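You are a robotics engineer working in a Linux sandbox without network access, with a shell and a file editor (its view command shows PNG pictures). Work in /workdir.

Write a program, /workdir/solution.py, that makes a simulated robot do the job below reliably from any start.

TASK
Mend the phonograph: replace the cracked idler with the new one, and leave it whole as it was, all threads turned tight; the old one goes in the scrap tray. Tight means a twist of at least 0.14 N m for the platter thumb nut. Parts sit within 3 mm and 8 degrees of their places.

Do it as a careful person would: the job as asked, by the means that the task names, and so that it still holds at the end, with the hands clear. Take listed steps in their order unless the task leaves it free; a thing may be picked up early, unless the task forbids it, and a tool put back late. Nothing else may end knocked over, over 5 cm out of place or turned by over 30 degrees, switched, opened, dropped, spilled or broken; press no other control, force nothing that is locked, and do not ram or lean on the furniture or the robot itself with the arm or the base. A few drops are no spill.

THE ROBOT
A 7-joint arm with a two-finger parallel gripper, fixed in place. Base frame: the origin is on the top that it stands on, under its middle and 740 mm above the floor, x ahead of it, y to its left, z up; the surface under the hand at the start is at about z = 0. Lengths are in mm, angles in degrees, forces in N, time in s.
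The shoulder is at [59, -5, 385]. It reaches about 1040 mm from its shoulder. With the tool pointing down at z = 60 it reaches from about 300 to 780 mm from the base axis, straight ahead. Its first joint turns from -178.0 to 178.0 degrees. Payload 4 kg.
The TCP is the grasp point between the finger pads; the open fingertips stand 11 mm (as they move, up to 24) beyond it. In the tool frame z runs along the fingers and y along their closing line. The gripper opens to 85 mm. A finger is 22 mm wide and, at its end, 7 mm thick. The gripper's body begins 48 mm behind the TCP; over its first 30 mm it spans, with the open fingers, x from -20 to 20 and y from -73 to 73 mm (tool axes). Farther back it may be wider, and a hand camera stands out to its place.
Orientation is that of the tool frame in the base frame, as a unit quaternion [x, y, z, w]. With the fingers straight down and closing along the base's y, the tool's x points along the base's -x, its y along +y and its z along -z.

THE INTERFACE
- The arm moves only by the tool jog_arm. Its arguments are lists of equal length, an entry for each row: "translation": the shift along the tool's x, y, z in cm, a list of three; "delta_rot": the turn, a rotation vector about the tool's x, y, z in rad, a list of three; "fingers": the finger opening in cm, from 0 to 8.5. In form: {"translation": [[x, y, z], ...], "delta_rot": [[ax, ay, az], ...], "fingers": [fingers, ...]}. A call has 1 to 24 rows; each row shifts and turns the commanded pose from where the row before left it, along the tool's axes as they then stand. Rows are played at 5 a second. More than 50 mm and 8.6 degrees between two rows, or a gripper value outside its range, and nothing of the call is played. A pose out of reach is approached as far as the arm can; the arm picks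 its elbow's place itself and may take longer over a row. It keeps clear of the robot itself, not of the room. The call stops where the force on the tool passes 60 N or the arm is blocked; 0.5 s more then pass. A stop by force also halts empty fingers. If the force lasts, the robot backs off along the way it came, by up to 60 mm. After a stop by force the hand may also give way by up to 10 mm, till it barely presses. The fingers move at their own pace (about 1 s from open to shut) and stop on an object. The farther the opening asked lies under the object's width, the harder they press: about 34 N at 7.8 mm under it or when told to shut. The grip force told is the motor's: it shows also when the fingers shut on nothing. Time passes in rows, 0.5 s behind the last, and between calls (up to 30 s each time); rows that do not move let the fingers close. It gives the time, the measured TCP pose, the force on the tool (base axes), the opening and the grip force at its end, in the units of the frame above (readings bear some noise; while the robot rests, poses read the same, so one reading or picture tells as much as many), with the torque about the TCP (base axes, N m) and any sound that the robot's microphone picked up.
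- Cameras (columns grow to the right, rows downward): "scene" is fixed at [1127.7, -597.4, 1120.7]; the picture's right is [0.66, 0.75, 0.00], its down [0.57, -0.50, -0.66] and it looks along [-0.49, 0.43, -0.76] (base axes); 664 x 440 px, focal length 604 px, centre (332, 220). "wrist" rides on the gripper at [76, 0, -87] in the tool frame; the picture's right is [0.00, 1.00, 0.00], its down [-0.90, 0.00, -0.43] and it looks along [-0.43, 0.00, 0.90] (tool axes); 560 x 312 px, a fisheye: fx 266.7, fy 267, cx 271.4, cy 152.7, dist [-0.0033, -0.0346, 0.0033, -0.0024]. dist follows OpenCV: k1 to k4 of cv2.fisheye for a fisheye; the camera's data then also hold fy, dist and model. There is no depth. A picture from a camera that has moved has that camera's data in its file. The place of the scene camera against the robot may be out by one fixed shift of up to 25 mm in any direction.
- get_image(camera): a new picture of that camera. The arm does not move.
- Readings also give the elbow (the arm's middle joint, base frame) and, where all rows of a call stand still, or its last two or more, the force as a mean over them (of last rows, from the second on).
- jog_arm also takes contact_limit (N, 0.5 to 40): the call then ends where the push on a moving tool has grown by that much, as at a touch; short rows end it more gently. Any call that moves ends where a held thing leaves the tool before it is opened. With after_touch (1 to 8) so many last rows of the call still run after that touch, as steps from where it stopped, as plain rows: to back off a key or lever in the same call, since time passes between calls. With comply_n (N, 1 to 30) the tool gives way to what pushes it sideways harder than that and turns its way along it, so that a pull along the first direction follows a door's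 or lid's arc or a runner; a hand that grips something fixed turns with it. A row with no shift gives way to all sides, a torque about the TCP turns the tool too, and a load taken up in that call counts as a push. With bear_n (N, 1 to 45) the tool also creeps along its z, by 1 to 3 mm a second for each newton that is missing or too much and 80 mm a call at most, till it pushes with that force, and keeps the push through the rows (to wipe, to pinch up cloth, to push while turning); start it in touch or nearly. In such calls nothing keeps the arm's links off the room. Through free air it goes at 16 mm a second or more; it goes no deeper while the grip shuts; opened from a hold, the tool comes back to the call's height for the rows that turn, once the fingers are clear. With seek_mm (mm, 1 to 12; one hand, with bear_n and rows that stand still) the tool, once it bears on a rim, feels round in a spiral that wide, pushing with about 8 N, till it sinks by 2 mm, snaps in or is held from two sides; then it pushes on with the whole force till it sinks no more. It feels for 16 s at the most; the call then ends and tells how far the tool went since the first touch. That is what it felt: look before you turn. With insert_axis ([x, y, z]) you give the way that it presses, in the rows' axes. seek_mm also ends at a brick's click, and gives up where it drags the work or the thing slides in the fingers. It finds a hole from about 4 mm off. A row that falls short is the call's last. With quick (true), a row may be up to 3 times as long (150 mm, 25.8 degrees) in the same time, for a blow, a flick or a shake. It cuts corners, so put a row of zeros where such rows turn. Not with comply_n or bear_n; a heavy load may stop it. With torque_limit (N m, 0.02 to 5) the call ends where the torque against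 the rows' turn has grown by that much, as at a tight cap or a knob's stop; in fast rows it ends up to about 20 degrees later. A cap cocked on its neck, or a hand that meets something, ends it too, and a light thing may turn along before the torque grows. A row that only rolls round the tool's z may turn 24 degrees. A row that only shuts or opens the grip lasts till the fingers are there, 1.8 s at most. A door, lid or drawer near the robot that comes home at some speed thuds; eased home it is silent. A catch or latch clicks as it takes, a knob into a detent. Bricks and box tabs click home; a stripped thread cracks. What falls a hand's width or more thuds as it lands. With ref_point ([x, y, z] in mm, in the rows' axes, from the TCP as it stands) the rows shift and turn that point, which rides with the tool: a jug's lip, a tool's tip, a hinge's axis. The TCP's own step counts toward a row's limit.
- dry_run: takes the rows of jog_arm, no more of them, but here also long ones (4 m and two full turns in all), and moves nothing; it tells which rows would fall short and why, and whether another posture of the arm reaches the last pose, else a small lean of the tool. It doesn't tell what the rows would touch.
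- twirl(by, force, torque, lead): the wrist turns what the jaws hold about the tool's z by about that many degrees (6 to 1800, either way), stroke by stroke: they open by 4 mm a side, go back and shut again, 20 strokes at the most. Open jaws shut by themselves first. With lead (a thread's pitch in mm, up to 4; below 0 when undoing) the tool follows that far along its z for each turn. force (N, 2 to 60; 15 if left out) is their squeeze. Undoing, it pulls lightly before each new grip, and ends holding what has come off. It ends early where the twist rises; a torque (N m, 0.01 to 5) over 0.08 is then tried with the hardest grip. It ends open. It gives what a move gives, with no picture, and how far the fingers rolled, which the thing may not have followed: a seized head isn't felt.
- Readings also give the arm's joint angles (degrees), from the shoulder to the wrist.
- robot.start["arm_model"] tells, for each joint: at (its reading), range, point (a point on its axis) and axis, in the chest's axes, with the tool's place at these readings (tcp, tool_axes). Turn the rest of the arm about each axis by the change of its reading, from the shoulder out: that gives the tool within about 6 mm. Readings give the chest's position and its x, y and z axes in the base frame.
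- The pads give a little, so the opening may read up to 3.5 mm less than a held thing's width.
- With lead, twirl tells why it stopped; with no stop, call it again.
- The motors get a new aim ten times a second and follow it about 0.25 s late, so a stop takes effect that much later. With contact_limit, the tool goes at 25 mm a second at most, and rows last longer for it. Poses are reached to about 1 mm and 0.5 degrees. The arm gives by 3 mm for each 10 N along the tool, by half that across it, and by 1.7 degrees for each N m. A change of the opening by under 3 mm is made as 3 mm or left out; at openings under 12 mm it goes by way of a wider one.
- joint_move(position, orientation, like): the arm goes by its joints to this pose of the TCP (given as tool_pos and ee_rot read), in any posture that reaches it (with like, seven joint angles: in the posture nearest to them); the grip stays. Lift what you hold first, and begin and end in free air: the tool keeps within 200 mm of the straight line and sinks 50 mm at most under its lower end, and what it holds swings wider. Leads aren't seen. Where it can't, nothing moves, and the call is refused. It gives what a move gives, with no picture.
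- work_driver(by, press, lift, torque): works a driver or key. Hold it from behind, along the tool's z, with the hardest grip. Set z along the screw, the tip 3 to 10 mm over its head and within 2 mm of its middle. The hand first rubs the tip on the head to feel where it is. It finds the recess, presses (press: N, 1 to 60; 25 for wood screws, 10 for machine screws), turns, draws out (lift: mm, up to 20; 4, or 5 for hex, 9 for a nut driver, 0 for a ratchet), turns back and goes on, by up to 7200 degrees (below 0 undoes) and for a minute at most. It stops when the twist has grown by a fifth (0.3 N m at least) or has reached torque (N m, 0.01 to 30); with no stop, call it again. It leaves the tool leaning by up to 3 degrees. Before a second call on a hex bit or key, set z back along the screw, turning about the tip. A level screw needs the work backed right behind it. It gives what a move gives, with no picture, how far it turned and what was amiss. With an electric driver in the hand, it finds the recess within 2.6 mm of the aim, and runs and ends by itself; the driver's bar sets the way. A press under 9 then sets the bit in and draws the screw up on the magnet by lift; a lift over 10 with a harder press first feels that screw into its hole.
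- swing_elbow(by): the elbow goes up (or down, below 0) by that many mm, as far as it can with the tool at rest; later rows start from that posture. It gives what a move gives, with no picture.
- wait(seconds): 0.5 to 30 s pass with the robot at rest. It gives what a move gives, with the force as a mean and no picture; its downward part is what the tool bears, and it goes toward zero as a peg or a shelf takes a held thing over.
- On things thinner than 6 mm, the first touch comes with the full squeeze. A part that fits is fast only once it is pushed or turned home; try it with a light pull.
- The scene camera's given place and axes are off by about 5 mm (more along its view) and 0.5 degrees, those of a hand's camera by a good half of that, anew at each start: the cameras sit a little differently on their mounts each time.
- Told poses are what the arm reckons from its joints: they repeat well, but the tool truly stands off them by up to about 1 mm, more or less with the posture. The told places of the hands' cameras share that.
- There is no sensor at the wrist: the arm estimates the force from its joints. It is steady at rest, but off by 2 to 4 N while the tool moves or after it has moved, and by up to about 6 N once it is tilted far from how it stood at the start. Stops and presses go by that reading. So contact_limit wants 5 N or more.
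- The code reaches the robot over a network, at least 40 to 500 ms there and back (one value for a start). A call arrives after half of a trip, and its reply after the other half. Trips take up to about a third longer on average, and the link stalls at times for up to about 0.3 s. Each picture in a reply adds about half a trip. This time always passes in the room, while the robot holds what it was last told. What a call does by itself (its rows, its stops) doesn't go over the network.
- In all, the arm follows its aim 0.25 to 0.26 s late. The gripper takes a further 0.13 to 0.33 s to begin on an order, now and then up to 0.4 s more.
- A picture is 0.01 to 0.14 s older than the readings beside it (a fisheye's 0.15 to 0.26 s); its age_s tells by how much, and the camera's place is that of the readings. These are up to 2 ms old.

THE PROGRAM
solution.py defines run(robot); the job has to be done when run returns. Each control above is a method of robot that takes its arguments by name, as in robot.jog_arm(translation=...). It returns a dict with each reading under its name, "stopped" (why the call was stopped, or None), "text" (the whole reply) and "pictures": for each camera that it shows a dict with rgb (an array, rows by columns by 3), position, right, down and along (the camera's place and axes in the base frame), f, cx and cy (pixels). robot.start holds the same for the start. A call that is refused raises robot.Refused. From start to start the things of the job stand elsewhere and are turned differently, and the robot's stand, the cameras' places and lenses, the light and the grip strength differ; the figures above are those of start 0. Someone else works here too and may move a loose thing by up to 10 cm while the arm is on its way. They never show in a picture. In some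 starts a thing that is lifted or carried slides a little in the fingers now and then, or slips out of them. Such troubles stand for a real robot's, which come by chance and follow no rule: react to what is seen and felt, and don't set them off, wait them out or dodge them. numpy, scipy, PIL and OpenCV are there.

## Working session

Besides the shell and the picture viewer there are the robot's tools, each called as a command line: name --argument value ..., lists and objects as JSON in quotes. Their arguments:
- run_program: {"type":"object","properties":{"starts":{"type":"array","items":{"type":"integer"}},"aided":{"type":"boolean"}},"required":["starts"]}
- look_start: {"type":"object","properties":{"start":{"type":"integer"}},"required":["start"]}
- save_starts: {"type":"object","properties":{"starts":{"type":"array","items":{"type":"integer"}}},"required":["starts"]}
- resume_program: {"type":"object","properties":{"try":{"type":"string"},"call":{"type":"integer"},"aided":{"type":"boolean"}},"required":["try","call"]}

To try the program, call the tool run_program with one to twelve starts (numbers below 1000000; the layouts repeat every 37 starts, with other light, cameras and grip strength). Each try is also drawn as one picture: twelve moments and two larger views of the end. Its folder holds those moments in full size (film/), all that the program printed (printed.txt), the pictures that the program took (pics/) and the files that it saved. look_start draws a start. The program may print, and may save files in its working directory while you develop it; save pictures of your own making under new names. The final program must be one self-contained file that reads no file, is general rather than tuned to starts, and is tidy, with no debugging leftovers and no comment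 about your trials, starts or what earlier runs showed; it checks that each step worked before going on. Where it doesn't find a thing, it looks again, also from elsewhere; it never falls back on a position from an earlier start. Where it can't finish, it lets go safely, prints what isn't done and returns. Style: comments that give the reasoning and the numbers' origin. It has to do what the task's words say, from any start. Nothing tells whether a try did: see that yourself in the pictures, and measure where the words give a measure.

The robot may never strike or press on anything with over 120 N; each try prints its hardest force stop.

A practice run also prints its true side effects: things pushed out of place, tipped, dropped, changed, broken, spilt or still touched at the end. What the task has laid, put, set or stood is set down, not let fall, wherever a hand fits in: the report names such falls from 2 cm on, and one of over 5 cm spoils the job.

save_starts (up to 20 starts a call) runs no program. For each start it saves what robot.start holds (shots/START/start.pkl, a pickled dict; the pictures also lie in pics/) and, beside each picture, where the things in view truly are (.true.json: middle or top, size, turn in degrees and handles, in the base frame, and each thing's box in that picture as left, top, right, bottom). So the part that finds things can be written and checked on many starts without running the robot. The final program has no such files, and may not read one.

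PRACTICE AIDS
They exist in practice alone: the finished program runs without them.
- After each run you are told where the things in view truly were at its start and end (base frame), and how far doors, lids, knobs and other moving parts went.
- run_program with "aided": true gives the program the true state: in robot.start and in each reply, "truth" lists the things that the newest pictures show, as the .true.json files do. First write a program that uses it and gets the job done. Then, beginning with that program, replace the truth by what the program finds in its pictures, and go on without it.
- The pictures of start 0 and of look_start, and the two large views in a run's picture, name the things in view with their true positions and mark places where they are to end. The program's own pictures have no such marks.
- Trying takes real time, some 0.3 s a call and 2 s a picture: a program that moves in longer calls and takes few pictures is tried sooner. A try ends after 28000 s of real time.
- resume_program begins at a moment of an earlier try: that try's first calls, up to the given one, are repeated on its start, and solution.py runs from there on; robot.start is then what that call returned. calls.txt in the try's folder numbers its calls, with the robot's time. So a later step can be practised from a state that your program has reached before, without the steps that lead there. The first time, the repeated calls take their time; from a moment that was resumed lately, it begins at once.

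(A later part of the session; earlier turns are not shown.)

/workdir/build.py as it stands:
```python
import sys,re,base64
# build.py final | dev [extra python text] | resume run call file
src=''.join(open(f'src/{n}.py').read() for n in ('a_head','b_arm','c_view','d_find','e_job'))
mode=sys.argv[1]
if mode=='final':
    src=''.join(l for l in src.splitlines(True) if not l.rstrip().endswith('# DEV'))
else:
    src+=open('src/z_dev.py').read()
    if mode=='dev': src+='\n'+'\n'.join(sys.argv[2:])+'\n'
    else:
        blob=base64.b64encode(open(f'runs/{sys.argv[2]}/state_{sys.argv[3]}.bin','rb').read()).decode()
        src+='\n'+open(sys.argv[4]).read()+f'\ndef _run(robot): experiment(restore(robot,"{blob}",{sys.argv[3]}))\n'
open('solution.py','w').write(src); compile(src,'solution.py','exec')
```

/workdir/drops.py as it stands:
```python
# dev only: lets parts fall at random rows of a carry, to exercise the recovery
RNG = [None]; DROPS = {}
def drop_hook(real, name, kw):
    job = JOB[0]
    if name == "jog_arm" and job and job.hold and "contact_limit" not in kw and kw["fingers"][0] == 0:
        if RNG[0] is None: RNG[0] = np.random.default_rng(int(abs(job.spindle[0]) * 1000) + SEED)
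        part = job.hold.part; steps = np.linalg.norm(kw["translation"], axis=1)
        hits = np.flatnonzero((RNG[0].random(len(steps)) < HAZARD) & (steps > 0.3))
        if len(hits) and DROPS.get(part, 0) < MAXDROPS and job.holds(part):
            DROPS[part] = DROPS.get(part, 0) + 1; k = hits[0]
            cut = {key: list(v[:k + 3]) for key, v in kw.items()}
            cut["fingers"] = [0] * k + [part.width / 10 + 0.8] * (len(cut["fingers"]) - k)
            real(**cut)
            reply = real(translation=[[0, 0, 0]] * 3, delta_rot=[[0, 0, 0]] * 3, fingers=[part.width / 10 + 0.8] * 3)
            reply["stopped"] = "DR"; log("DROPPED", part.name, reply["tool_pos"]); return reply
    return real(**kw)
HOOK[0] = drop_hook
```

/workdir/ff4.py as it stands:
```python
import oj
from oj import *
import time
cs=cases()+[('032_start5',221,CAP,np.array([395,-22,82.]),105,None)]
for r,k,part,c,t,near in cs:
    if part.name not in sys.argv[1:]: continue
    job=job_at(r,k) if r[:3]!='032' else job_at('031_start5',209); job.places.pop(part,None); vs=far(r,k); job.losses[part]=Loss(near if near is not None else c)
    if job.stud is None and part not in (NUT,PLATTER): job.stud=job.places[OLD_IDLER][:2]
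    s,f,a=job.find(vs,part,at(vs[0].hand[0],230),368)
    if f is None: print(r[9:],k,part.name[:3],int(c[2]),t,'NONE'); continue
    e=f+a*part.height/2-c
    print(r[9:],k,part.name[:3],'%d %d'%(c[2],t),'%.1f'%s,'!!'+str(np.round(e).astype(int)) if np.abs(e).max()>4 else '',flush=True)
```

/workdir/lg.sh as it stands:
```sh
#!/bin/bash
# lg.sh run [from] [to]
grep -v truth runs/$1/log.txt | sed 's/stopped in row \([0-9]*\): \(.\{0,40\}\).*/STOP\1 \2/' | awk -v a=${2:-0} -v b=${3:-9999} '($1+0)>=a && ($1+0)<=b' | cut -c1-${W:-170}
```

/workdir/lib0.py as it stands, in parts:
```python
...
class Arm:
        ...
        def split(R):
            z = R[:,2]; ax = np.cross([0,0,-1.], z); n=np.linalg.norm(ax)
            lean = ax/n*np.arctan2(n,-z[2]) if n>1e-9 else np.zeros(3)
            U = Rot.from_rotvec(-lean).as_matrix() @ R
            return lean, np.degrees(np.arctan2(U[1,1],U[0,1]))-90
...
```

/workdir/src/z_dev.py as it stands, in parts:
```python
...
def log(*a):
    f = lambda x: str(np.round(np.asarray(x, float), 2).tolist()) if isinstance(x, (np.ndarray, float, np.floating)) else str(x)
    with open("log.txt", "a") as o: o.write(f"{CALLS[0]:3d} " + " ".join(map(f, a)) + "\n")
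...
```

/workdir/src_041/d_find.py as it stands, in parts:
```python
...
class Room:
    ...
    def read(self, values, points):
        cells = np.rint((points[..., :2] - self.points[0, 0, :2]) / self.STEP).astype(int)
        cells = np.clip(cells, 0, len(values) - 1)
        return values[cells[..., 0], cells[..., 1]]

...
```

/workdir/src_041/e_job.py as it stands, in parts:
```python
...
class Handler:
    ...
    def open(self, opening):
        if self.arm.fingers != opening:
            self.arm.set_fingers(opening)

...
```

```bash
cd /workdir && cat > chk.sh <<'EOF'
#!/bin/bash
# chk.sh NNN : twist and felt tops of a dev batch
for d in runs/$1_start*; do echo -n "${d##*_start}: twist $(grep -h 'twist held' $d/log.txt | awk '{printf "%s ", $4}') tops $(grep -h ' top \[' $d/log.txt | sed 's/.*top \[[^,]*, [^,]*, \([^]]*\)\].*/\1/' | tr '\n' ' ') $(grep -c 'heard: snap' $d/log.txt) snap; "; echo; done
EOF
chmod +x chk.sh; ./chk.sh 042; for s in 70 71; do echo "== $s"; n=$(grep -m1 TROUBLE runs/042_start$s/log.txt | awk '{print $1}'); W=150 ./lg.sh 042_start$s $((n-8)) $((n+48)) | grep -v "strain\|stroke" | head -26; done
```

```text
58: twist 0.19  tops 87.5 86.5 128.5  1 snap; 
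62: twist 0.25  tops 87.1 86.0 128.1  1 snap; 
63: twist 0.25  tops 86.9 85.6 127.8  1 snap; 
64: twist 0.19  tops 87.3 86.2 128.1  1 snap; 
65: twist 0.19  tops 87.5 86.1 128.3  1 snap; 
66: twist 0.28  tops 87.3 86.4 128.3  1 snap; 
67: twist 0.26  tops 87.2 86.0 128.2  1 snap; 
68: twist 0.21  tops 87.1 86.0 128.0  1 snap; 
70: twist 0.26  tops 87.2 86.1 128.0  1 snap; 
71: twist 0.27  tops 87.8 86.6 128.8  1 snap; 
72: twist 0.29  tops 87.2 86.2 127.9  1 snap; 
73: twist 0.27  tops 88.2 87.0 128.7  1 snap; 
== 70
189 measure cap [615.25, -149.09, 0.0] 0.94 last [615.29, -149.23, 0.0] tcp [615.2, -149.9, 81.0] [-20.0, 57.7, -9.2, 77.7, 11.2, 45.5, -8.0]
191 grip cap [615.1, -149.4, 26.5] 16.0 [1.1, -1.0, 1.6] 33.8
195 TROUBLE the cap has turned in the fingers
195 == trouble t= 419.2
197 turning place [645.0, -290.0, 0.0] -90.0 30.0
200 lower cap [645.17, -289.52, -3.2] [-1.4, 2.0, 4.4] 11.2 None
209 marks cap 10.98 [648.0, -282.5, 0.0]
212 probe [648.0, -282.5, 0.0] 16.0
214 hole 0.0
217 measure cap [648.23, -282.85, 0.0] 0.93 last [648.0, -282.5, 0.0] tcp [647.9, -282.2, 80.9] [-27.7, 66.4, -5.0, 55.2, 5.4, 58.8, -3.0]
219 grip cap [648.3, -282.2, 26.4] 16.0 [1.5, 1.6, 2.5] 33.9
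223 == fit cap t= 480.6
225 lower cap [365.62, -170.91, 75.3] [1.2, 0.5, 1.1] 15.6 STOP6 the force on the tool changed by as much
230 top [365.2, -172.4, 87.2] [0.2, -0.1, 0.7] STOP9 the force on the tool changed by as much
238 HEARD jog_arm heard: snap
241 top [365.6, -171.6, 86.1] [1.2, 0.7, 0.8] STOP9 the force on the tool changed by as much
243 == fit the platter t= 505.7
== 71
101 measure thumb nut [443.4, -370.85, 0.0] 0.94 last [444.22, -370.96, 0.0] tcp [444.0, -370.9, 80.8] [-56.4, 55.9, -21.0, 87.3, 25.9, 41.8, -4.7]
101 == take off the platter t= 208.0
104 measure deck [256.13, -307.52, 0.0] 0.91 last [256.33, -307.52, 0.0] tcp [256.5, -306.3, 174.6] [-64.6, 29.3, -9.3, 120.2, 8.4, 31.0, -38.4]
106 grip platter [256.9, -306.3, 119.8] 37.5 [-1.1, 0.8, 1.9] 39.6
108 STOPPED jog_arm STOP11 the held thing left the tool; the comman
108 TROUBLE a move fell short: STOP11 the held thing left the tool; the comman
108 == trouble t= 220.0
110 TROUBLE the platter slipped out of the fingers
110 == trouble t= 221.6
126 fallen platter [256.82, -306.57, 93.25] [0.0, -0.01, 1.0] 0.95 24
126 found platter 2 [256.81, -306.23, 61.25] [0.0, -0.01, 1.0]
131 salvage platter [256.81, -306.23, 61.25] [0.0, -0.01, 1.0] 0.0 0 -0.52 short 0.38 38.1
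136 lower platter [400.6, 0.34, -1.57] [0.8, 2.2, -1.9] 38.1 STOP12 the force on the tool changed by as much
140 measure platter [401.06, -0.43, 0.0] 0.95 last [400.6, 0.34, 0.0] tcp [400.9, 0.4, 111.5] [-8.4, 37.5, -11.7, 126.4, 24.5, 18.2, -24.1]
140 == find the cracked idler t= 275.8
145 best cracked idler 0.75 [203.63, -282.02, 63.0]
145 stud [203.63, -282.02] (np.float64(164.0934920004856), 0)
145 == take off the cap t= 285.2
148 measure cracked idler [204.61, -280.62, 63.0] 0.8 last [203.63, -282.02, 63.0] tcp [204.2, -282.3, 156.8] [-43.8, 29.2, 25.6, 130.3, -28.8, 25.9, 
150 grip cap [203.7, -280.2, 101.9] 15.9 [1.3, 1.2, 2.0] 39.4
```

View /workdir/runs/042_start71/film.png

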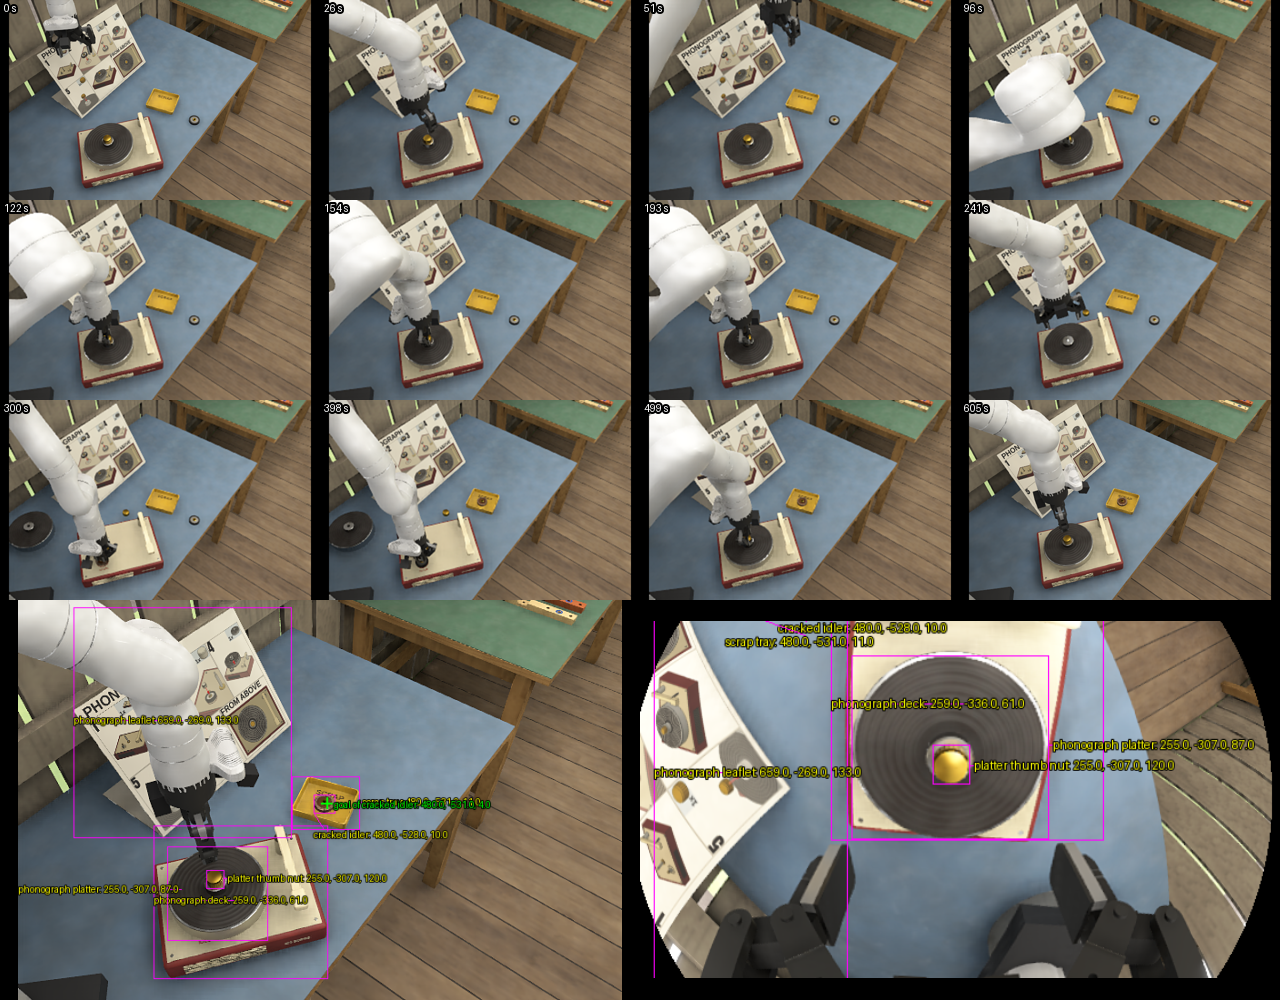

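```bash
cd /workdir && python - <<'EOF'
import glob,re
rows=[]
for d in sorted(glob.glob('runs/04[12]_start*')+glob.glob('runs/029_start*')):
    t=open(d+'/log.txt').read()
    m=re.findall(r'twist held (\S+)',t)
    if not m: continue
    g=[float(x.split()[-2]) for x in re.findall(r'stroke .*',t)][-3:]
    tw=re.findall(r'twists (\[.*\])',t)[-2:]
    import numpy as np
    a,b=(np.array(eval(x)) for x in tw)
    rows.append((round(sum(g)/3,1),float(m[-1]),d[5:],round(a.mean(),2),round(b.mean(),2),round((b-a).std(),2)))
for r in sorted(rows): print(*r)
EOF
grep -l twirl runs/*/calls.txt | head; grep -h -i "twirl" runs/0*/log.txt runs/0*/printed.txt 2>/dev/null | cut -c1-330 | head -12
```

```text
29.8 0.27 041_start57 -0.09 0.18 0.1
29.9 0.29 041_start54 0.01 0.3 0.11
30.7 0.26 029_start45 0.05 0.31 0.09
31.7 0.19 042_start65 -0.05 0.14 0.09
32.2 0.21 029_start37 0.14 0.35 0.14
32.5 0.26 041_start55 -0.06 0.2 0.12
33.5 0.27 042_start73 -0.11 0.16 0.1
33.7 0.25 042_start63 -0.09 0.16 0.15
33.8 0.25 042_start62 0.1 0.34 0.16
33.8 0.26 042_start70 0.1 0.36 0.1
33.8 0.27 041_start56 0.02 0.3 0.12
33.9 0.22 029_start47 0.14 0.36 0.16
34.0 0.29 042_start72 0.1 0.39 0.1
35.0 0.19 042_start58 0.1 0.29 0.08
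35.7 0.29 029_start38 -0.03 0.26 0.14
35.8 0.26 042_start67 -0.05 0.21 0.09
35.9 0.31 029_start46 0.1 0.4 0.12
36.6 0.19 042_start64 0.22 0.41 0.12
36.7 0.26 029_start48 0.02 0.29 0.14
37.7 0.23 041_start52 -0.13 0.1 0.12
37.8 0.21 042_start68 -0.1 0.11 0.15
39.5 0.19 029_start41 -0.03 0.16 0.13
39.6 0.25 041_start61 0.03 0.29 0.15
39.8 0.27 042_start71 0.09 0.36 0.14
39.9 0.18 029_start40 0.06 0.24 0.1
39.9 0.25 041_start53 0.08 0.34 0.19
40.0 0.25 041_start60 0.15 0.4 0.11
40.0 0.26 029_start43 0.08 0.34 0.14
40.4 0.38 029_start44 0.03 0.41 0.14
41.6 0.31 041_start69 0.13 0.44 0.2
41.8 0.25 041_start59 0.1 0.34 0.14
43.9 0.28 042_start66 0.01 0.3 0.17
44.0 0.34 029_start39 0.06 0.4 0.14
runs/004_start0/calls.txt
runs/005_start0/calls.txt
runs/006_start0/calls.txt
runs/007_start0/calls.txt
runs/008_start0/calls.txt
runs/009_start0/calls.txt
runs/010_start0/calls.txt
runs/011_start0/calls.txt
runs/012_start0/calls.txt
runs/013_start0/calls.txt
 43 twirl [356.4, -45.3, 139.1] 41.7 
 44 twirl [356.7, -45.9, 141.0] 41.7 
 45 twirl [356.9, -46.4, 143.5] 41.7 
 46 twirl [356.8, -46.2, 148.8] 27.7 it has come off its thread and is still held
 43 twirl [734.4, -31.1, 138.8] 41.4 
 44 twirl [733.6, -31.3, 141.3] 41.4 
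 45 twirl [734.6, -31.7, 143.7] 41.4 
 46 twirl [734.2, -31.6, 143.9] 41.4 it turns too hard, or the strokes slip, at about 0.44 N m
 47 twirl [733.7, -31.6, 143.6] 42.2 it turns too hard, or the strokes slip, at about 0.44 N m
 48 twirl [734.9, -30.7, 144.4] 41.4 it turns too hard, or the strokes slip, at about 0.47 N m
 49 twirl [734.4, -31.1, 145.2] 42.2 it turns too hard, or the strokes slip, at about 0.43 N m
 50 twirl [737.0, -32.3, 147.8] 41.4 
```

```bash
cd /workdir && cp -r src src_042 && python build.py final && cp solution.py final_042.py && python build.py dev "SEED=3; HAZARD=0.02; MAXDROPS=1" "$(cat drops.py)" 'print=lambda *a: None if "DR" in str(a) else __import__("builtins").print(str(a)[:110])' && timeout 500 python ff4.py "thumb nut" cap 2>&1 | grep -c . ; timeout 70 python ff4.py platter 2>&1 | grep '!!\|NONE\|Error' | head
```

```text
53
```

run_program --starts '[1,3,4,6,9,12,13,14,21,26,30,34]' --aided true

```text
start 1: the program ran to its end; ended at 882 s after 460 calls; force stops 0; side effects: none; picture: runs/043_start1/film.png
truly, at the start (base frame, mm): phonograph deck middle [449.0, 194.0, 61.0], turned 96.0 degrees; new idler middle [618.0, 330.0, 6.0], turned -86.0 degrees; phonograph platter middle [452.0, 164.0, 87.0], turned 96.0 degrees; platter thumb nut middle [452.0, 164.0, 120.0], turned 96.0 degrees; scrap tray top [565.0, 570.0, 4.0], turned 39.0 degrees; phonograph leaflet middle [257.0, 460.0, 133.0], turned 45.0 degrees
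truly, at the end (base frame, mm): phonograph deck middle [449.0, 194.0, 61.0], turned 96.0 degrees; phonograph platter middle [452.0, 164.0, 87.0], turned 40.0 degrees; platter thumb nut middle [452.0, 164.0, 120.0], turned 169.0 degrees; cracked idler middle [563.0, 572.0, 10.0], turned 131.0 degrees; scrap tray top [565.0, 570.0, 4.0], turned 39.0 degrees; phonograph leaflet middle [257.0, 460.0, 133.0], turned 45.0 degrees
('The phonograph is mended.',)

start 3: the program ran to its end; ended at 860 s after 440 calls; force stops 0; side effects: none; picture: runs/043_start3/film.png
truly, at the start (base frame, mm): phonograph deck middle [414.0, 13.0, 61.0], turned -8.0 degrees; new idler middle [867.0, -114.0, 6.0], turned -118.0 degrees; phonograph platter middle [385.0, 17.0, 87.0], turned -8.0 degrees; platter thumb nut middle [385.0, 17.0, 120.0], turned -8.0 degrees; scrap tray top [676.0, -195.0, 4.0], turned -29.0 degrees; scrap tray middle [676.0, -195.0, 11.0], turned -29.0 degrees
truly, at the end (base frame, mm): phonograph deck middle [414.0, 13.0, 61.0], turned -8.0 degrees; phonograph platter middle [385.0, 17.0, 87.0], turned -8.0 degrees; platter thumb nut middle [385.0, 17.0, 120.0], turned 61.0 degrees; cracked idler middle [674.0, -195.0, 10.0], turned -170.0 degrees; scrap tray top [676.0, -195.0, 4.0], turned -29.0 degrees; phonograph leaflet middle [483.0, 257.0, 133.0], turned -2.0 degrees; scrap tray middle [676.0, -195.0, 11.0], turned -29.0 degrees
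('The phonograph is mended.',)

start 4: the program ran to its end; ended at 1072 s after 523 calls; force stops 0; side effects: none; picture: runs/043_start4/film.png
truly, at the start (base frame, mm): phonograph deck middle [386.0, 30.0, 61.0], turned 3.0 degrees; new idler middle [665.0, -37.0, 6.0], turned -138.0 degrees; phonograph platter middle [356.0, 28.0, 87.0], turned 3.0 degrees; platter thumb nut middle [356.0, 28.0, 120.0], turned 3.0 degrees; scrap tray top [706.0, 96.0, 4.0], turned 25.0 degrees
truly, at the end (base frame, mm): phonograph deck middle [386.0, 30.0, 61.0], turned 3.0 degrees; phonograph platter middle [356.0, 28.0, 87.0], turned -90.0 degrees; platter thumb nut middle [356.0, 28.0, 120.0], turned 5.0 degrees; cracked idler middle [705.0, 99.0, 10.0], turned -12.0 degrees; scrap tray top [707.0, 96.0, 4.0], turned 25.0 degrees; phonograph leaflet middle [384.0, 320.0, 133.0], turned 0.0 degrees; scrap tray middle [707.0, 96.0, 11.0], turned 25.0 degrees
('Trouble:', Trouble('the fingers missed the new idler'))
('The phonograph is mended.',)

start 6: the program ran to its end; ended at 955 s after 447 calls; force stops 0; side effects: none; picture: runs/043_start6/film.png
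truly, at the start (base frame, mm): phonograph deck middle [418.0, 84.0, 61.0], turned -11.0 degrees; new idler middle [658.0, 44.0, 6.0], turned -75.0 degrees; phonograph platter middle [388.0, 90.0, 87.0], turned -11.0 degrees; platter thumb nut middle [388.0, 90.0, 120.0], turned -11.0 degrees; scrap tray top [799.0, 75.0, 4.0], turned 32.0 degrees
truly, at the end (base frame, mm): phonograph deck middle [418.0, 85.0, 61.0], turned -11.0 degrees; new idler middle [658.0, 44.0, 6.0], turned -75.0 degrees; phonograph platter middle [665.0, 195.0, 24.0], turned 6.0 degrees; idler cap middle [681.0, -36.0, 6.0], turned -9.0 degrees; platter thumb nut middle [622.0, -76.0, 9.0], turned 24.0 degrees; cracked idler middle [790.0, 76.0, 10.0], turned 67.0 degrees; scrap tray top [819.0, 84.0, 4.0], turned 30.0 degrees; scrap tray middle [819.0, 84.0, 11.0], turned 30.0 degrees
('Trouble:', Trouble('a move fell short: stopped in row 5: the held thing left the tool; the commanded pose is
('Trouble:', Trouble('a move fell short: stopped in row 13: the held thing left the tool; the commanded pose i
('Trouble:', Trouble('the cracked idler slipped out of the fingers'))
('Trouble:', Trouble('the fingers missed the fallen cracked idler'))
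('Trouble:', Trouble('the fingers missed the fallen cracked idler'))
('Trouble:', Trouble('the fingers missed the fallen cracked idler'))
('Trouble:', Trouble('the fingers missed the fallen cracked idler'))
('Trouble:', Trouble('the fingers missed the fallen cracked idler'))
('Not done:', 'scrap the cracked idler, fit the new idler, fit the cap, fit the platter, start the thumb nut,

start 9: the program ran to its end; ended at 741 s after 387 calls; force stops 0; side effects: none; picture: runs/043_start9/film.png
truly, at the start (base frame, mm): phonograph deck middle [274.0, 308.0, 61.0], turned 33.0 degrees; new idler middle [544.0, 461.0, 6.0], turned 164.0 degrees; phonograph platter middle [249.0, 291.0, 87.0], turned 33.0 degrees; platter thumb nut middle [249.0, 291.0, 120.0], turned 33.0 degrees; scrap tray top [459.0, 525.0, 4.0], turned 47.0 degrees; phonograph leaflet middle [14.0, 497.0, 133.0], turned 37.0 degrees
truly, at the end (base frame, mm): phonograph deck middle [274.0, 308.0, 61.0], turned 33.0 degrees; phonograph platter middle [249.0, 291.0, 87.0], turned 30.0 degrees; platter thumb nut middle [249.0, 291.0, 120.0], turned 130.0 degrees; cracked idler middle [458.0, 526.0, 10.0], turned 154.0 degrees; scrap tray top [459.0, 526.0, 4.0], turned 47.0 degrees; phonograph leaflet middle [14.0, 497.0, 133.0], turned 37.0 degrees; scrap tray middle [459.0, 526.0, 11.0], turned 47.0 degrees
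('Trouble:', Trouble('the fingers met something on their way to the new idler'))
('The phonograph is mended.',)

start 12: the program ran to its end; ended at 828 s after 433 calls; force stops 0; side effects: none; picture: runs/043_start12/film.png
truly, at the start (base frame, mm): phonograph deck middle [491.0, 41.0, 61.0], turned 41.0 degrees; new idler middle [775.0, -35.0, 6.0], turned -7.0 degrees; phonograph platter middle [469.0, 22.0, 87.0], turned 41.0 degrees; platter thumb nut middle [469.0, 22.0, 120.0], turned 41.0 degrees; scrap tray top [756.0, 120.0, 4.0], turned -15.0 degrees
truly, at the end (base frame, mm): 
('The phonograph is mended.',)

start 13: the program ran to its end; ended at 773 s after 380 calls; force stops 0; side effects: none; picture: runs/043_start13/film.png
truly, at the start (base frame, mm): phonograph deck middle [485.0, -20.0, 61.0], turned -3.0 degrees; new idler middle [690.0, -208.0, 6.0], turned -45.0 degrees; phonograph platter middle [455.0, -18.0, 87.0], turned -3.0 degrees; platter thumb nut middle [455.0, -18.0, 120.0], turned -3.0 degrees; scrap tray top [833.0, -14.0, 4.0], turned 27.0 degrees
truly, at the end (base frame, mm): phonograph deck middle [486.0, -19.0, 61.0], turned -4.0 degrees; phonograph platter middle [456.0, -17.0, 87.0], turned 85.0 degrees; platter thumb nut middle [456.0, -17.0, 120.0], turned 78.0 degrees; cracked idler middle [831.0, -15.0, 10.0], turned 116.0 degrees; scrap tray top [833.0, -14.0, 4.0], turned 27.0 degrees; phonograph leaflet middle [606.0, 252.0, 133.0], turned 0.0 degrees; scrap tray middle [833.0, -14.0, 11.0], turned 27.0 degrees
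('The phonograph is mended.',)

start 14: the program ran to its end; ended at 766 s after 422 calls; force stops 0; side effects: none; picture: runs/043_start14/film.png
truly, at the start (base frame, mm): phonograph deck middle [314.0, 355.0, 61.0], turned 45.0 degrees; new idler middle [538.0, 393.0, 6.0], turned 73.0 degrees; phonograph platter middle [293.0, 334.0, 87.0], turned 45.0 degrees; platter thumb nut middle [293.0, 334.0, 120.0], turned 45.0 degrees; scrap tray top [528.0, 600.0, 4.0], turned 66.0 degrees; phonograph leaflet middle [91.0, 518.0, 133.0], turned 41.0 degrees
truly, at the end (base frame, mm): phonograph deck middle [314.0, 355.0, 61.0], turned 45.0 degrees; phonograph platter middle [293.0, 334.0, 87.0], turned -16.0 degrees; platter thumb nut middle [293.0, 334.0, 120.0], turned 20.0 degrees; cracked idler middle [529.0, 600.0, 10.0], turned 99.0 degrees; scrap tray top [528.0, 601.0, 4.0], turned 66.0 degrees; phonograph leaflet middle [91.0, 518.0, 133.0], turned 41.0 degrees; scrap tray middle [528.0, 601.0, 11.0], turned 66.0 degrees
('The phonograph is mended.',)

start 21: the program ran to its end; ended at 827 s after 454 calls; force stops 0; side effects: none; picture: runs/043_start21/film.png
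truly, at the start (base frame, mm): phonograph deck middle [449.0, 98.0, 61.0], turned 10.0 degrees; new idler middle [652.0, -39.0, 6.0], turned -161.0 degrees; phonograph platter middle [419.0, 93.0, 87.0], turned 10.0 degrees; platter thumb nut middle [419.0, 93.0, 120.0], turned 10.0 degrees; scrap tray top [779.0, 84.0, 4.0], turned 21.0 degrees; phonograph leaflet middle [485.0, 371.0, 133.0], turned 0.0 degrees
truly, at the end (base frame, mm): phonograph deck middle [448.0, 98.0, 61.0], turned 10.0 degrees; phonograph platter middle [419.0, 94.0, 87.0], turned 125.0 degrees; platter thumb nut middle [419.0, 93.0, 120.0], turned -34.0 degrees; cracked idler middle [780.0, 86.0, 10.0], turned 140.0 degrees; scrap tray top [779.0, 84.0, 4.0], turned 21.0 degrees; phonograph leaflet middle [485.0, 371.0, 133.0], turned 0.0 degrees; scrap tray middle [779.0, 84.0, 11.0], turned 21.0 degrees
('Trouble:', Trouble('a move fell short: stopped in row 8: the held thing left the tool; the commanded pose is
('The phonograph is mended.',)

start 26: the program ran to its end; ended at 913 s after 507 calls; force stops 0; side effects: none; picture: runs/043_start26/film.png
truly, at the start (base frame, mm): phonograph deck middle [305.0, -268.0, 61.0], turned -24.0 degrees; new idler middle [382.0, -525.0, 6.0], turned 169.0 degrees; phonograph platter middle [277.0, -256.0, 87.0], turned -24.0 degrees; platter thumb nut middle [277.0, -256.0, 120.0], turned -24.0 degrees; scrap tray top [528.0, -416.0, 4.0], turned -13.0 degrees; phonograph leaflet middle [544.0, -90.0, 133.0], turned -43.0 degrees; scrap tray middle [528.0, -416.0, 11.0], turned -13.0 degrees
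truly, at the end (base frame, mm): phonograph deck middle [305.0, -268.0, 61.0], turned -24.0 degrees; phonograph platter middle [277.0, -256.0, 87.0], turned 51.0 degrees; platter thumb nut middle [277.0, -256.0, 120.0], turned -17.0 degrees; cracked idler middle [527.0, -416.0, 10.0], turned 92.0 degrees; scrap tray top [528.0, -417.0, 4.0], turned -13.0 degrees; phonograph leaflet middle [544.0, -90.0, 133.0], turned -43.0 degrees; scrap tray middle [528.0, -417.0, 11.0], turned -13.0 degrees
('Trouble:', Trouble('the fingers missed the fallen cap'))
('Trouble:', Trouble('the fingers missed the fallen cap'))
('The phonograph is mended.',)

start 30: the program ran to its end; ended at 1078 s after 527 calls; force stops 0; side effects: none; picture: runs/043_start30/film.png
truly, at the start (base frame, mm): phonograph deck middle [444.0, -73.0, 61.0], turned -21.0 degrees; new idler middle [662.0, -254.0, 6.0], turned 177.0 degrees; phonograph platter middle [416.0, -62.0, 87.0], turned -21.0 degrees; platter thumb nut middle [416.0, -62.0, 120.0], turned -21.0 degrees; scrap tray top [736.0, -72.0, 4.0], turned 33.0 degrees; phonograph leaflet middle [547.0, 254.0, 133.0], turned 0.0 degrees; scrap tray middle [736.0, -72.0, 11.0], turned 33.0 degrees
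truly, at the end (base frame, mm): phonograph deck middle [444.0, -73.0, 61.0], turned -21.0 degrees; phonograph platter middle [416.0, -62.0, 87.0], turned -20.0 degrees; platter thumb nut middle [416.0, -62.0, 120.0], turned 0.0 degrees; cracked idler middle [734.0, -73.0, 10.0], turned 171.0 degrees; scrap tray top [736.0, -72.0, 4.0], turned 33.0 degrees; phonograph leaflet middle [547.0, 254.0, 133.0], turned 0.0 degrees; scrap tray middle [736.0, -72.0, 11.0], turned 33.0 degrees
('The phonograph is mended.',)

start 34: the program ran to its end; ended at 972 s after 505 calls; force stops 1, the hardest at 60 N; side effects: none; picture: runs/043_start34/film.png
truly, at the start (base frame, mm): phonograph deck middle [260.0, -337.0, 61.0], turned -82.0 degrees; new idler middle [369.0, -644.0, 6.0], turned 40.0 degrees; phonograph platter middle [256.0, -307.0, 87.0], turned -82.0 degrees; platter thumb nut middle [256.0, -307.0, 120.0], turned -82.0 degrees; scrap tray top [480.0, -530.0, 4.0], turned -118.0 degrees
truly, at the end (base frame, mm): 
('Trouble:', Trouble('a move fell short: stopped in row 7: the held thing left the tool; the commanded pose is
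('Trouble:', Trouble('the new idler is not down on its stud'))
('Trouble:', Trouble('the platter does not go on'))
('The phonograph is mended.',)
```

```bash
cd /workdir; for s in 1 3 4 6 9 12 13 14 21 26 30 34; do echo -n "$s:$(grep -c DROPPED runs/043_start$s/log.txt) "; done; echo; n=$(grep -m1 "== scrap" runs/043_start6/log.txt | awk '{print $1}'); W=175 ./lg.sh 043_start6 $n $((n+130)) | grep -v "strain\|stroke\|== trouble" | head -48
```

```text
1:4 3:3 4:4 6:2 9:1 12:3 13:2 14:3 21:3 26:4 30:3 34:3 
259 measure cap [680.37, -35.05, 0.0] 0.9 last [680.0, -35.0, 0.0] tcp [680.2, -35.5, 81.5] [-14.5, 65.0, -24.9, 64.7, 27.3, 55.8, -16.1]
259 == scrap the cracked idler t= 577.8
262 measure cracked idler [346.45, 50.09, 63.0] 0.9 last [346.92, 50.16, 63.0] tcp [346.7, 49.8, 142.2] [13.8, 28.6, 5.6, 135.3, -10.0, 16.1, -126.4]
264 grip cracked idler [346.7, 49.7, 86.8] 43.5 [-0.1, 1.8, 2.0] 32.0
268 STOPPED jog_arm STOP13 the held thing left the tool; the comman
268 TROUBLE a move fell short: STOP13 the held thing left the tool; the comman
270 TROUBLE the cracked idler slipped out of the fingers
286 marks cracked idler 2.71 [701.5, 39.0, 0.0] 0.05 [715.25, 220.5, 32.0] 0.09 [536.5, 129.75, 58.0]
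286 found cracked idler 2.71 [701.5, 39.0, 0.0] [0.0, 0.0, 1.0]
291 salvage cracked idler [701.5, 39.0, 0.0] [0.0, 0.0, 1.0] 15.0 0 0.0 short 0.5 43.5
295 lower cracked idler [599.65, -5.0, 0.6] [-0.5, 0.6, 2.8] 43.5 STOP13 the force on the tool changed by as much
299 measure cracked idler [600.52, -4.93, 0.0] 0.98 last [599.65, -5.0, 0.0] tcp [599.7, -4.3, 79.6] [-18.2, 59.3, -31.9, 85.6, 38.7, 46.7, -28.9]
301 grip cracked idler [601.3, -5.0, 23.6] 43.5 [0.7, 0.6, 1.0] 32.2
306 best scrap tray 0.84 [797.9, 75.73, 0.0]
308 DROPPED cracked idler [788.5, 73.1, 60.6]
308 TROUBLE a move fell short: DR
324 marks cracked idler 2.01 [769.25, 70.0, 0.0] 0.05 [728.0, 224.0, 32.0] 0.1 [576.75, 127.75, 58.0]
324 found cracked idler 2.01 [769.25, 70.0, 0.0] [0.0, 0.0, 1.0]
330 salvage cracked idler [769.25, 70.0, 0.0] [0.0, 0.0, 1.0] 15.0 4 4.0 short 17.31 0.0
330 TROUBLE the fingers missed the fallen cracked idler
346 marks cracked idler 2.25 [769.5, 69.0, 0.0] 0.06 [665.0, 121.25, 32.0] 0.07 [535.75, 126.75, 58.0]
346 found cracked idler 2.25 [769.5, 69.0, 0.0] [0.0, 0.0, 1.0]
353 salvage cracked idler [769.5, 69.0, 0.0] [0.0, 0.0, 1.0] 15.0 12 12.0 short 14.32 0.0
353 TROUBLE the fingers missed the fallen cracked idler
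369 marks cracked idler 1.89 [772.75, 69.0, 0.0] 0.08 [715.0, 225.75, 32.0] 0.16 [558.25, 165.25, 58.0]
380 marks cracked idler 1.49 [776.36, 71.53, 0.0] 0.06 [718.61, 225.53, 32.0] 0.04 [484.86, 19.28, 58.0] 0.08 [344.61, 71.53, 63.0]
```

View /workdir/runs/043_start34/film.png

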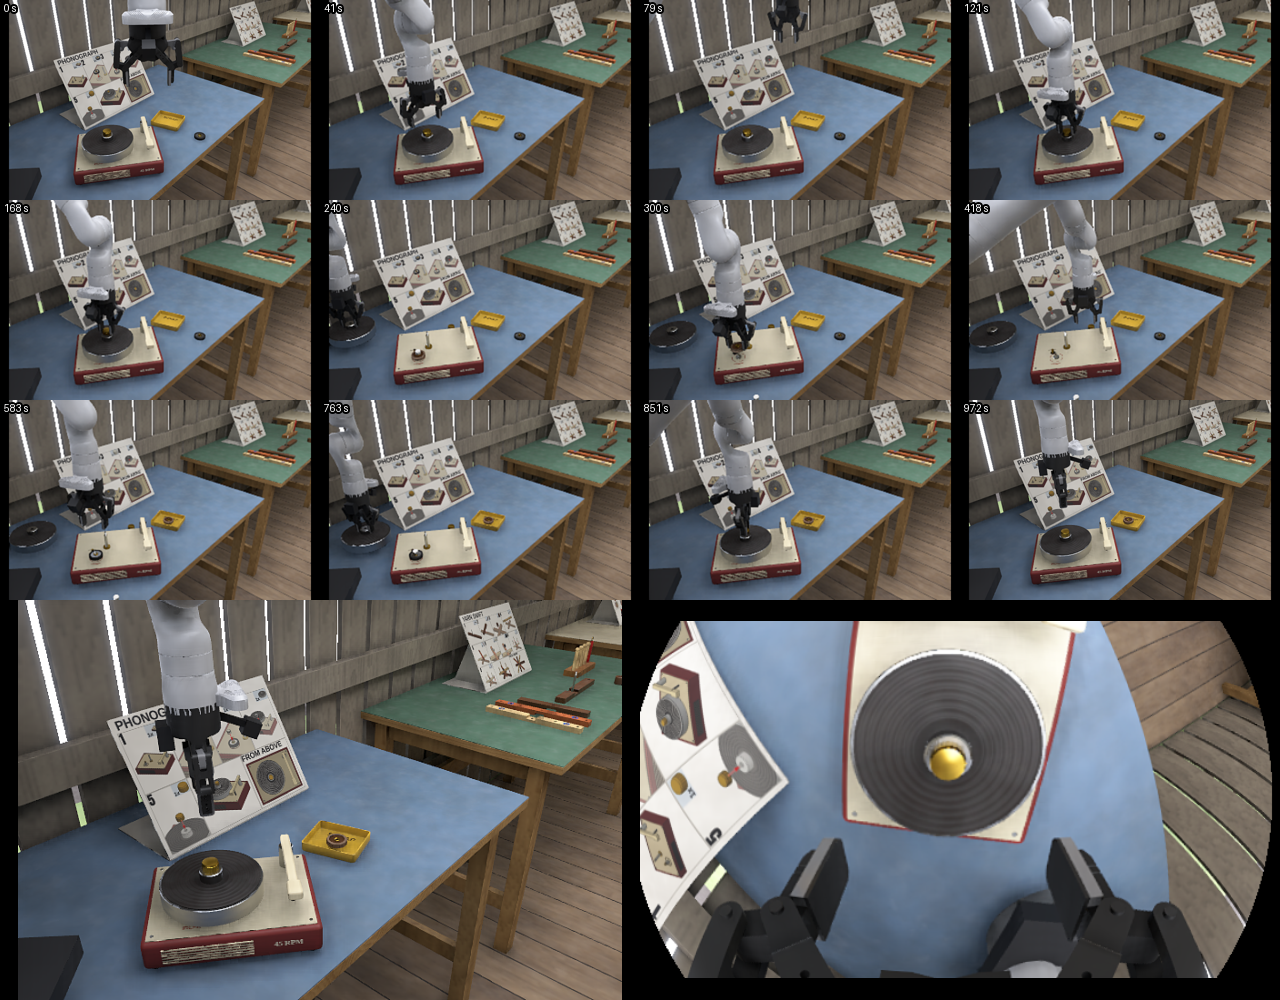

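```bash
cd /workdir && n=$(grep -m1 "== fit the new" runs/043_start34/log.txt | awk '{print $1}'); W=165 ./lg.sh 043_start34 $n 460 | grep -v "strain\|stroke\|== trouble" | head -64; echo; tail -4 runs/043_start12/log.txt | cut -c1-330; n=$(grep -m1 "met something" runs/043_start9/log.txt | awk '{print $1}'); W=150 ./lg.sh 043_start9 $((n-3)) $((n+22))
```

```text
224 best scrap tray 0.92 [479.03, -528.97, 0.0]
224 best cracked idler 0.99 [480.03, -530.97, 4.0]
224 == fit the new idler t= 441.5
227 measure new idler [370.06, -643.64, 0.0] 1.0 last [373.53, -639.8, 0.0] tcp [373.1, -640.3, 78.7] [-69.8, 79.9, -29.6, 27.7, 30.0, 76.0, -7.6]
229 grip new idler [370.6, -644.3, 23.1] 43.8 [1.1, 0.6, 1.3] 33.9
233 DROPPED new idler [339.3, -514.8, 127.5]
233 TROUBLE a move fell short: DR
249 marks new idler 3.29 [348.25, -526.5, 0.0] 0.37 [353.75, -449.5, 58.0] 0.01 [186.0, -270.75, 63.0]
249 found new idler 3.29 [348.25, -526.5, 0.0] [0.0, 0.0, 1.0]
254 salvage new idler [348.25, -526.5, 0.0] [0.0, 0.0, 1.0] 0.0 0 0.0 short 0.4 43.8
256 turning place [325.0, -570.0, 0.0] -90.0 10.0
258 lower new idler [324.48, -569.71, 0.2] [-0.6, 1.0, 0.6] 43.8 STOP13 the force on the tool changed by as much
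267 marks new idler 4.32 [325.5, -569.5, 0.0]
270 probe [325.5, -569.5, 0.0] 43.8
272 idler height [325.6, -569.43, 0.12] [0.02, -0.01, 1.0]
275 measure new idler [324.49, -569.61, 0.0] 1.0 last [325.5, -569.5, 0.0] tcp [325.2, -569.5, 79.0] [-77.6, 67.0, -29.5, 62.5, 32.4, 58.1, -18.4]
277 grip new idler [324.3, -570.5, 24.4] 43.8 [-0.4, 0.5, 0.1] 34.1
282 in hand 0.15 0 11
282 == fit new idler t= 555.1
284 lower new idler [204.93, -281.02, 82.4] [-0.1, 0.4, 1.4] 43.8 STOP5 the force on the tool changed by as much
285 STOPPED jog_arm STOP3 it sank and bears again, or is held from
286 lower new idler [205.43, -272.67, 63.2] [-0.5, 1.4, 0.7] 43.8 STOP6 the force on the tool changed by as much
290 measure new idler [205.32, -273.97, 63.0] 0.87 last [205.14, -280.96, 63.0] tcp [204.9, -280.9, 142.0] [-59.6, 30.3, 4.4, 130.2, -6.4, 20.0, -128.7]
290 TROUBLE the new idler is not down on its stud
296 measure new idler [205.2, -273.27, 63.0] 1.0 last [205.14, -280.96, 63.0] tcp [205.1, -280.4, 141.7] [-60.0, 30.1, 4.0, 130.8, -6.6, 18.9, -129.0]
298 grip new idler [206.0, -273.1, 86.9] 43.8 [1.1, 2.5, 0.4] 34.3
303 lower new idler [398.83, -361.17, -0.1] [-0.1, 1.0, 0.8] 43.8 STOP13 the force on the tool changed by as much
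307 measure new idler [398.72, -361.35, 0.0] 1.0 last [398.83, -361.17, 0.0] tcp [399.2, -361.2, 79.2] [-70.8, 59.2, -40.6, 95.3, 50.8, 45.9, 4.6]
309 measure new idler [398.65, -361.5, 0.0] 1.0 last [398.72, -361.35, 0.0] tcp [399.2, -361.2, 79.3] [-70.8, 59.2, -40.5, 95.3, 50.8, 45.9, 4.6]
311 grip new idler [399.1, -361.2, 24.0] 43.8 [1.0, 0.4, 0.5] 34.7
316 in hand 0.1 0 9
316 == fit new idler t= 622.7
318 lower new idler [205.2, -272.78, 62.7] [1.5, 1.9, 0.5] 43.8 STOP12 the force on the tool changed by as much
322 measure new idler [205.16, -273.22, 63.0] 1.0 last [205.2, -273.27, 63.0] tcp [205.4, -273.4, 141.7] [-58.0, 30.0, 5.7, 131.5, -9.0, 19.1, -127.4]
322 == fit the cap t= 631.6
325 measure cap [84.88, -340.86, 0.0] 1.0 last [84.78, -341.18, 0.0] tcp [85.0, -342.0, 81.9] [-90.7, 42.0, -6.2, 126.3, 18.7, 12.7, -78.2]
327 grip cap [85.0, -341.9, 26.4] 16.1 [-0.4, -0.1, 0.5] 34.8
330 == fit cap t= 647.6
332 lower cap [205.43, -272.8, 76.7] [0.1, 1.4, 0.9] 16.1 STOP6 the force on the tool changed by as much
337 top [205.5, -273.7, 87.5] [-0.1, -0.1, 1.3] STOP9 the force on the tool changed by as much
344 HEARD jog_arm heard: snap stops so far: 1, the hardest
347 top [205.1, -273.4, 86.1] [0.1, -1.0, 1.3] STOP9 the force on the tool changed by as much
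349 == fit the platter t= 670.4
353 measure platter [399.59, -5.15, 0.0] 1.0 last [399.96, -4.9, 0.0] tcp [400.5, -5.2, 111.6] [-19.8, 40.2, -26.0, 126.0, 45.9, 23.5, -45.3]
355 grip platter [400.4, -5.1, 56.4] 37.4 [0.0, 1.6, 2.7] 34.6
359 DROPPED platter [359.1, -81.6, 101.7]
359 TROUBLE a move fell short: DR
375 best platter 0.97 [366.0, -70.0, 0.0]
375 found platter 2 [366.0, -70.0, 0.0] [0.0, 0.0, 1.0]
378 measure platter [365.88, -68.52, 0.0] 1.0 last [366.0, -70.0, 0.0] tcp [365.9, -70.5, 111.9] [-37.2, 40.9, -32.8, 130.5, 57.6, 24.5, -42.0]
380 grip platter [365.2, -68.8, 56.7] 37.1 [-0.3, 0.3, 0.9] 34.2
385 in hand 0.58 0 10
385 == fit platter t= 736.0
387 lower platter [257.03, -307.9, 121.01] [0.8, 0.0, -3.4] 37.1 STOP4 the force on the tool changed by as much
388 STOPPED jog_arm STOP3 it sank and bears again, or is held from
389 lower platter [255.9, -305.7, 100.8] [0.1, 0.8, -2.5] 37.1 STOP3 the force on the tool changed by as much
390 STOPPED jog_arm STOP3 it sank and bears again, or is held from
391 lower platter [255.72, -303.14, 92.5] [0.3, 0.5, -2.8] 37.1 STOP3 the force on the tool changed by as much
391 TROUBLE the platter does not go on
396 lower platter [400.11, -5.92, -0.1] [1.3, 0.7, -4.1] 37.1 STOP12 the force on the tool changed by as much
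400 measure platter [400.43, -6.5, 0.0] 1.0 last [400.11, -5.92, 0.0] tcp [399.9, -5.5, 111.3] [-22.7, 41.3, -30.0, 126.0, 50.4, 25.3, -48.9]
402 grip platter [400.1, -6.9, 56.9] 37.1 [-0.4, 0.8, 1.6] 34.8
407 in hand 0.41 0 10
407 == fit platter t= 786.6

423 twists [0.46, 0.45, 0.34, 0.24, 0.14, 0.3, 0.4, 0.49, 0.37, 0.32, 0.23, 0.4]
423 twist held 0.29
428 top [468.7, 21.7, 128.2] [0.4, -0.2, 0.7] stopped in row 9: the force on the tool changed by as much as was asked; the commanded pose now lies on the row's line, as far along as the tool got
433    truth []
197 best new idler 0.98 [544.5, 462.6, 0.0]
197 measure new idler [544.65, 461.69, 0.0] 1.0 last [536.5, 467.43, 0.0] tcp [536.5, 467.2, 78.8] [45.1, 68.6, 2.5, 49.8, -2.9, 61.8, -73.2]
199 measure new idler [544.83, 461.28, 0.0] 0.98 last [544.65, 461.69, 0.0] tcp [545.1, 462.5, 79.3] [44.4, 69.0, 2.7, 48.8, -3.1, 62.5, -73.3]
200 TROUBLE the fingers met something on their way to the new idler
200 == trouble t= 407.7
216 marks new idler 4.03 [520.75, 413.25, 0.0] 0.09 [391.5, 647.0, 32.0] 0.28 [339.25, 443.5, 58.0] 0.01 [229.25, 220.75, 63.0]
216 found new idler 4.03 [520.75, 413.25, 0.0] [0.0, 0.0, 1.0]
221 salvage new idler [520.75, 413.25, 0.0] [0.0, 0.0, 1.0] 30.0 0 0.0 short 0.1 44.1
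```

```bash
cd /workdir && W=175 ./lg.sh 043_start34 135 222 | grep -v "strain\|stroke\|== trouble" | head -40; grep -n "force on the tool passed\|60 N\|blocked" runs/043_start34/trace.txt | cut -c1-330; grep "^19[0-9] \|^20[0-9] " runs/043_start34/log.txt | grep truth | tail -2 | cut -c1-400
```

```text
135 lower cap [85.51, -340.65, 0.1] [1.4, -0.4, 0.4] 16.1 STOP12 the force on the tool changed by as much
139 measure cap [84.78, -341.18, 0.0] 0.93 last [85.51, -340.65, 0.0] tcp [84.7, -340.6, 81.5] [-83.4, 41.6, 3.1, 127.0, -8.3, 11.7, -51.8]
139 == scrap the cracked idler t= 287.0
142 measure cracked idler [205.14, -280.96, 63.0] 0.98 last [205.18, -280.93, 63.0] tcp [205.5, -281.4, 141.9] [-46.1, 31.4, 22.4, 130.8, -31.0, 22.8, -103.9]
144 grip cracked idler [205.2, -280.4, 87.2] 43.8 [0.6, 1.3, 0.2] 34.7
148 DROPPED cracked idler [226.3, -293.7, 157.5]
148 TROUBLE a move fell short: DR
164 marks cracked idler 0.46 [555.0, -503.5, 0.0] 0.03 [379.0, -82.75, 32.0] 1.63 [214.0, -291.75, 58.0] 1.27 [214.0, -291.75, 63.0]
175 marks cracked idler 0.5 [549.45, -508.8, 0.0] 0.04 [332.2, -2.8, 32.0] 1.99 [216.7, -291.55, 58.0] 1.53 [216.7, -291.55, 63.0]
175 found cracked idler 1.99 [218.32, -289.88, 57.5] [-0.41, 0.2, 0.89]
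181 STOPPED jog_arm STOP2 the force on the tool passed its limit a
181 salvage cracked idler [218.32, -289.88, 57.5] [-0.41, 0.2, 0.89] 45.0 -4 23.0 short 4.36 32.5
182 STOPPED jog_arm STOP7 the held thing left the tool; the comman
182 TROUBLE a move fell short: STOP7 the held thing left the tool; the comman
198 marks cracked idler 0.45 [555.0, -503.5, 0.0] 0.04 [381.75, -85.5, 32.0] 2.54 [302.0, -286.25, 58.0] 0.07 [183.75, -272.5, 63.0]
198 found cracked idler 2.54 [302.0, -286.25, 58.0] [0.0, 0.0, 1.0]
204 salvage cracked idler [302.0, -286.25, 58.0] [0.0, 0.0, 1.0] 30.0 0 0.0 short 0.0 43.8
208 lower cracked idler [400.95, -359.95, 0.3] [-0.3, 1.1, 1.4] 43.8 STOP12 the force on the tool changed by as much
212 measure cracked idler [399.25, -360.07, 0.0] 0.98 last [400.95, -359.95, 0.0] tcp [400.5, -359.6, 78.5] [-69.1, 58.0, -37.6, 95.6, 48.0, 43.9, 7.0]
214 grip cracked idler [400.3, -359.6, 24.0] 43.8 [0.4, 0.2, 0.5] 34.2
218 best scrap tray 0.92 [480.03, -530.13, 0.0]
220 lower cracked idler [480.0, -530.51, 4.0] [-1.0, -0.5, 0.7] 43.8 STOP14 the force on the tool changed by as much
141:181 jog_arm t=360.8 p=[210.0, -274.9, 84.1] j=[-96.1, 47.5, -18.1, 142.9, 27.5, -18.1, 43.8] e=[20.9, -306.9, 670.2] f=[-0.6, 1.1, 0.8] m=[0.07, 0.01, 0.66] w=32.5 g=34.3 stopped in row 2: the force on the tool passed its limit at 60 N (the readings are from after the stop); the commanded pose is now the measured one
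198    truth [(['new', 'idler'], [369.0, -644.0, 6.0], 0), (['phonograph', 'platter'], [400.0, -5.0, 24.0], 0), (['idler', 'cap'], [85.0, -341.0, 6.0], 0), (['thumb', 'nut'], [446.0, -376.0, 9.0], 0), (['cracked', 'idler'], [302.0, -287.0, 64.0], 180), (['scrap', 'tray'], [480.0, -530.0, 4.0], None), (['scrap', 'tray'], [480.0, -530.0, 11.0], 0)]
202    truth [(['new', 'idler'], [369.0, -644.0, 6.0], 0), (['phonograph', 'platter'], [400.0, -5.0, 24.0], 0), (['thumb', 'nut'], [446.0, -376.0, 9.0], 0), (['cracked', 'idler'], [302.0, -287.0, 64.0], 180), (['scrap', 'tray'], [480.0, -530.0, 4.0], None), (['scrap', 'tray'], [480.0, -530.0, 11.0], 0)]
```

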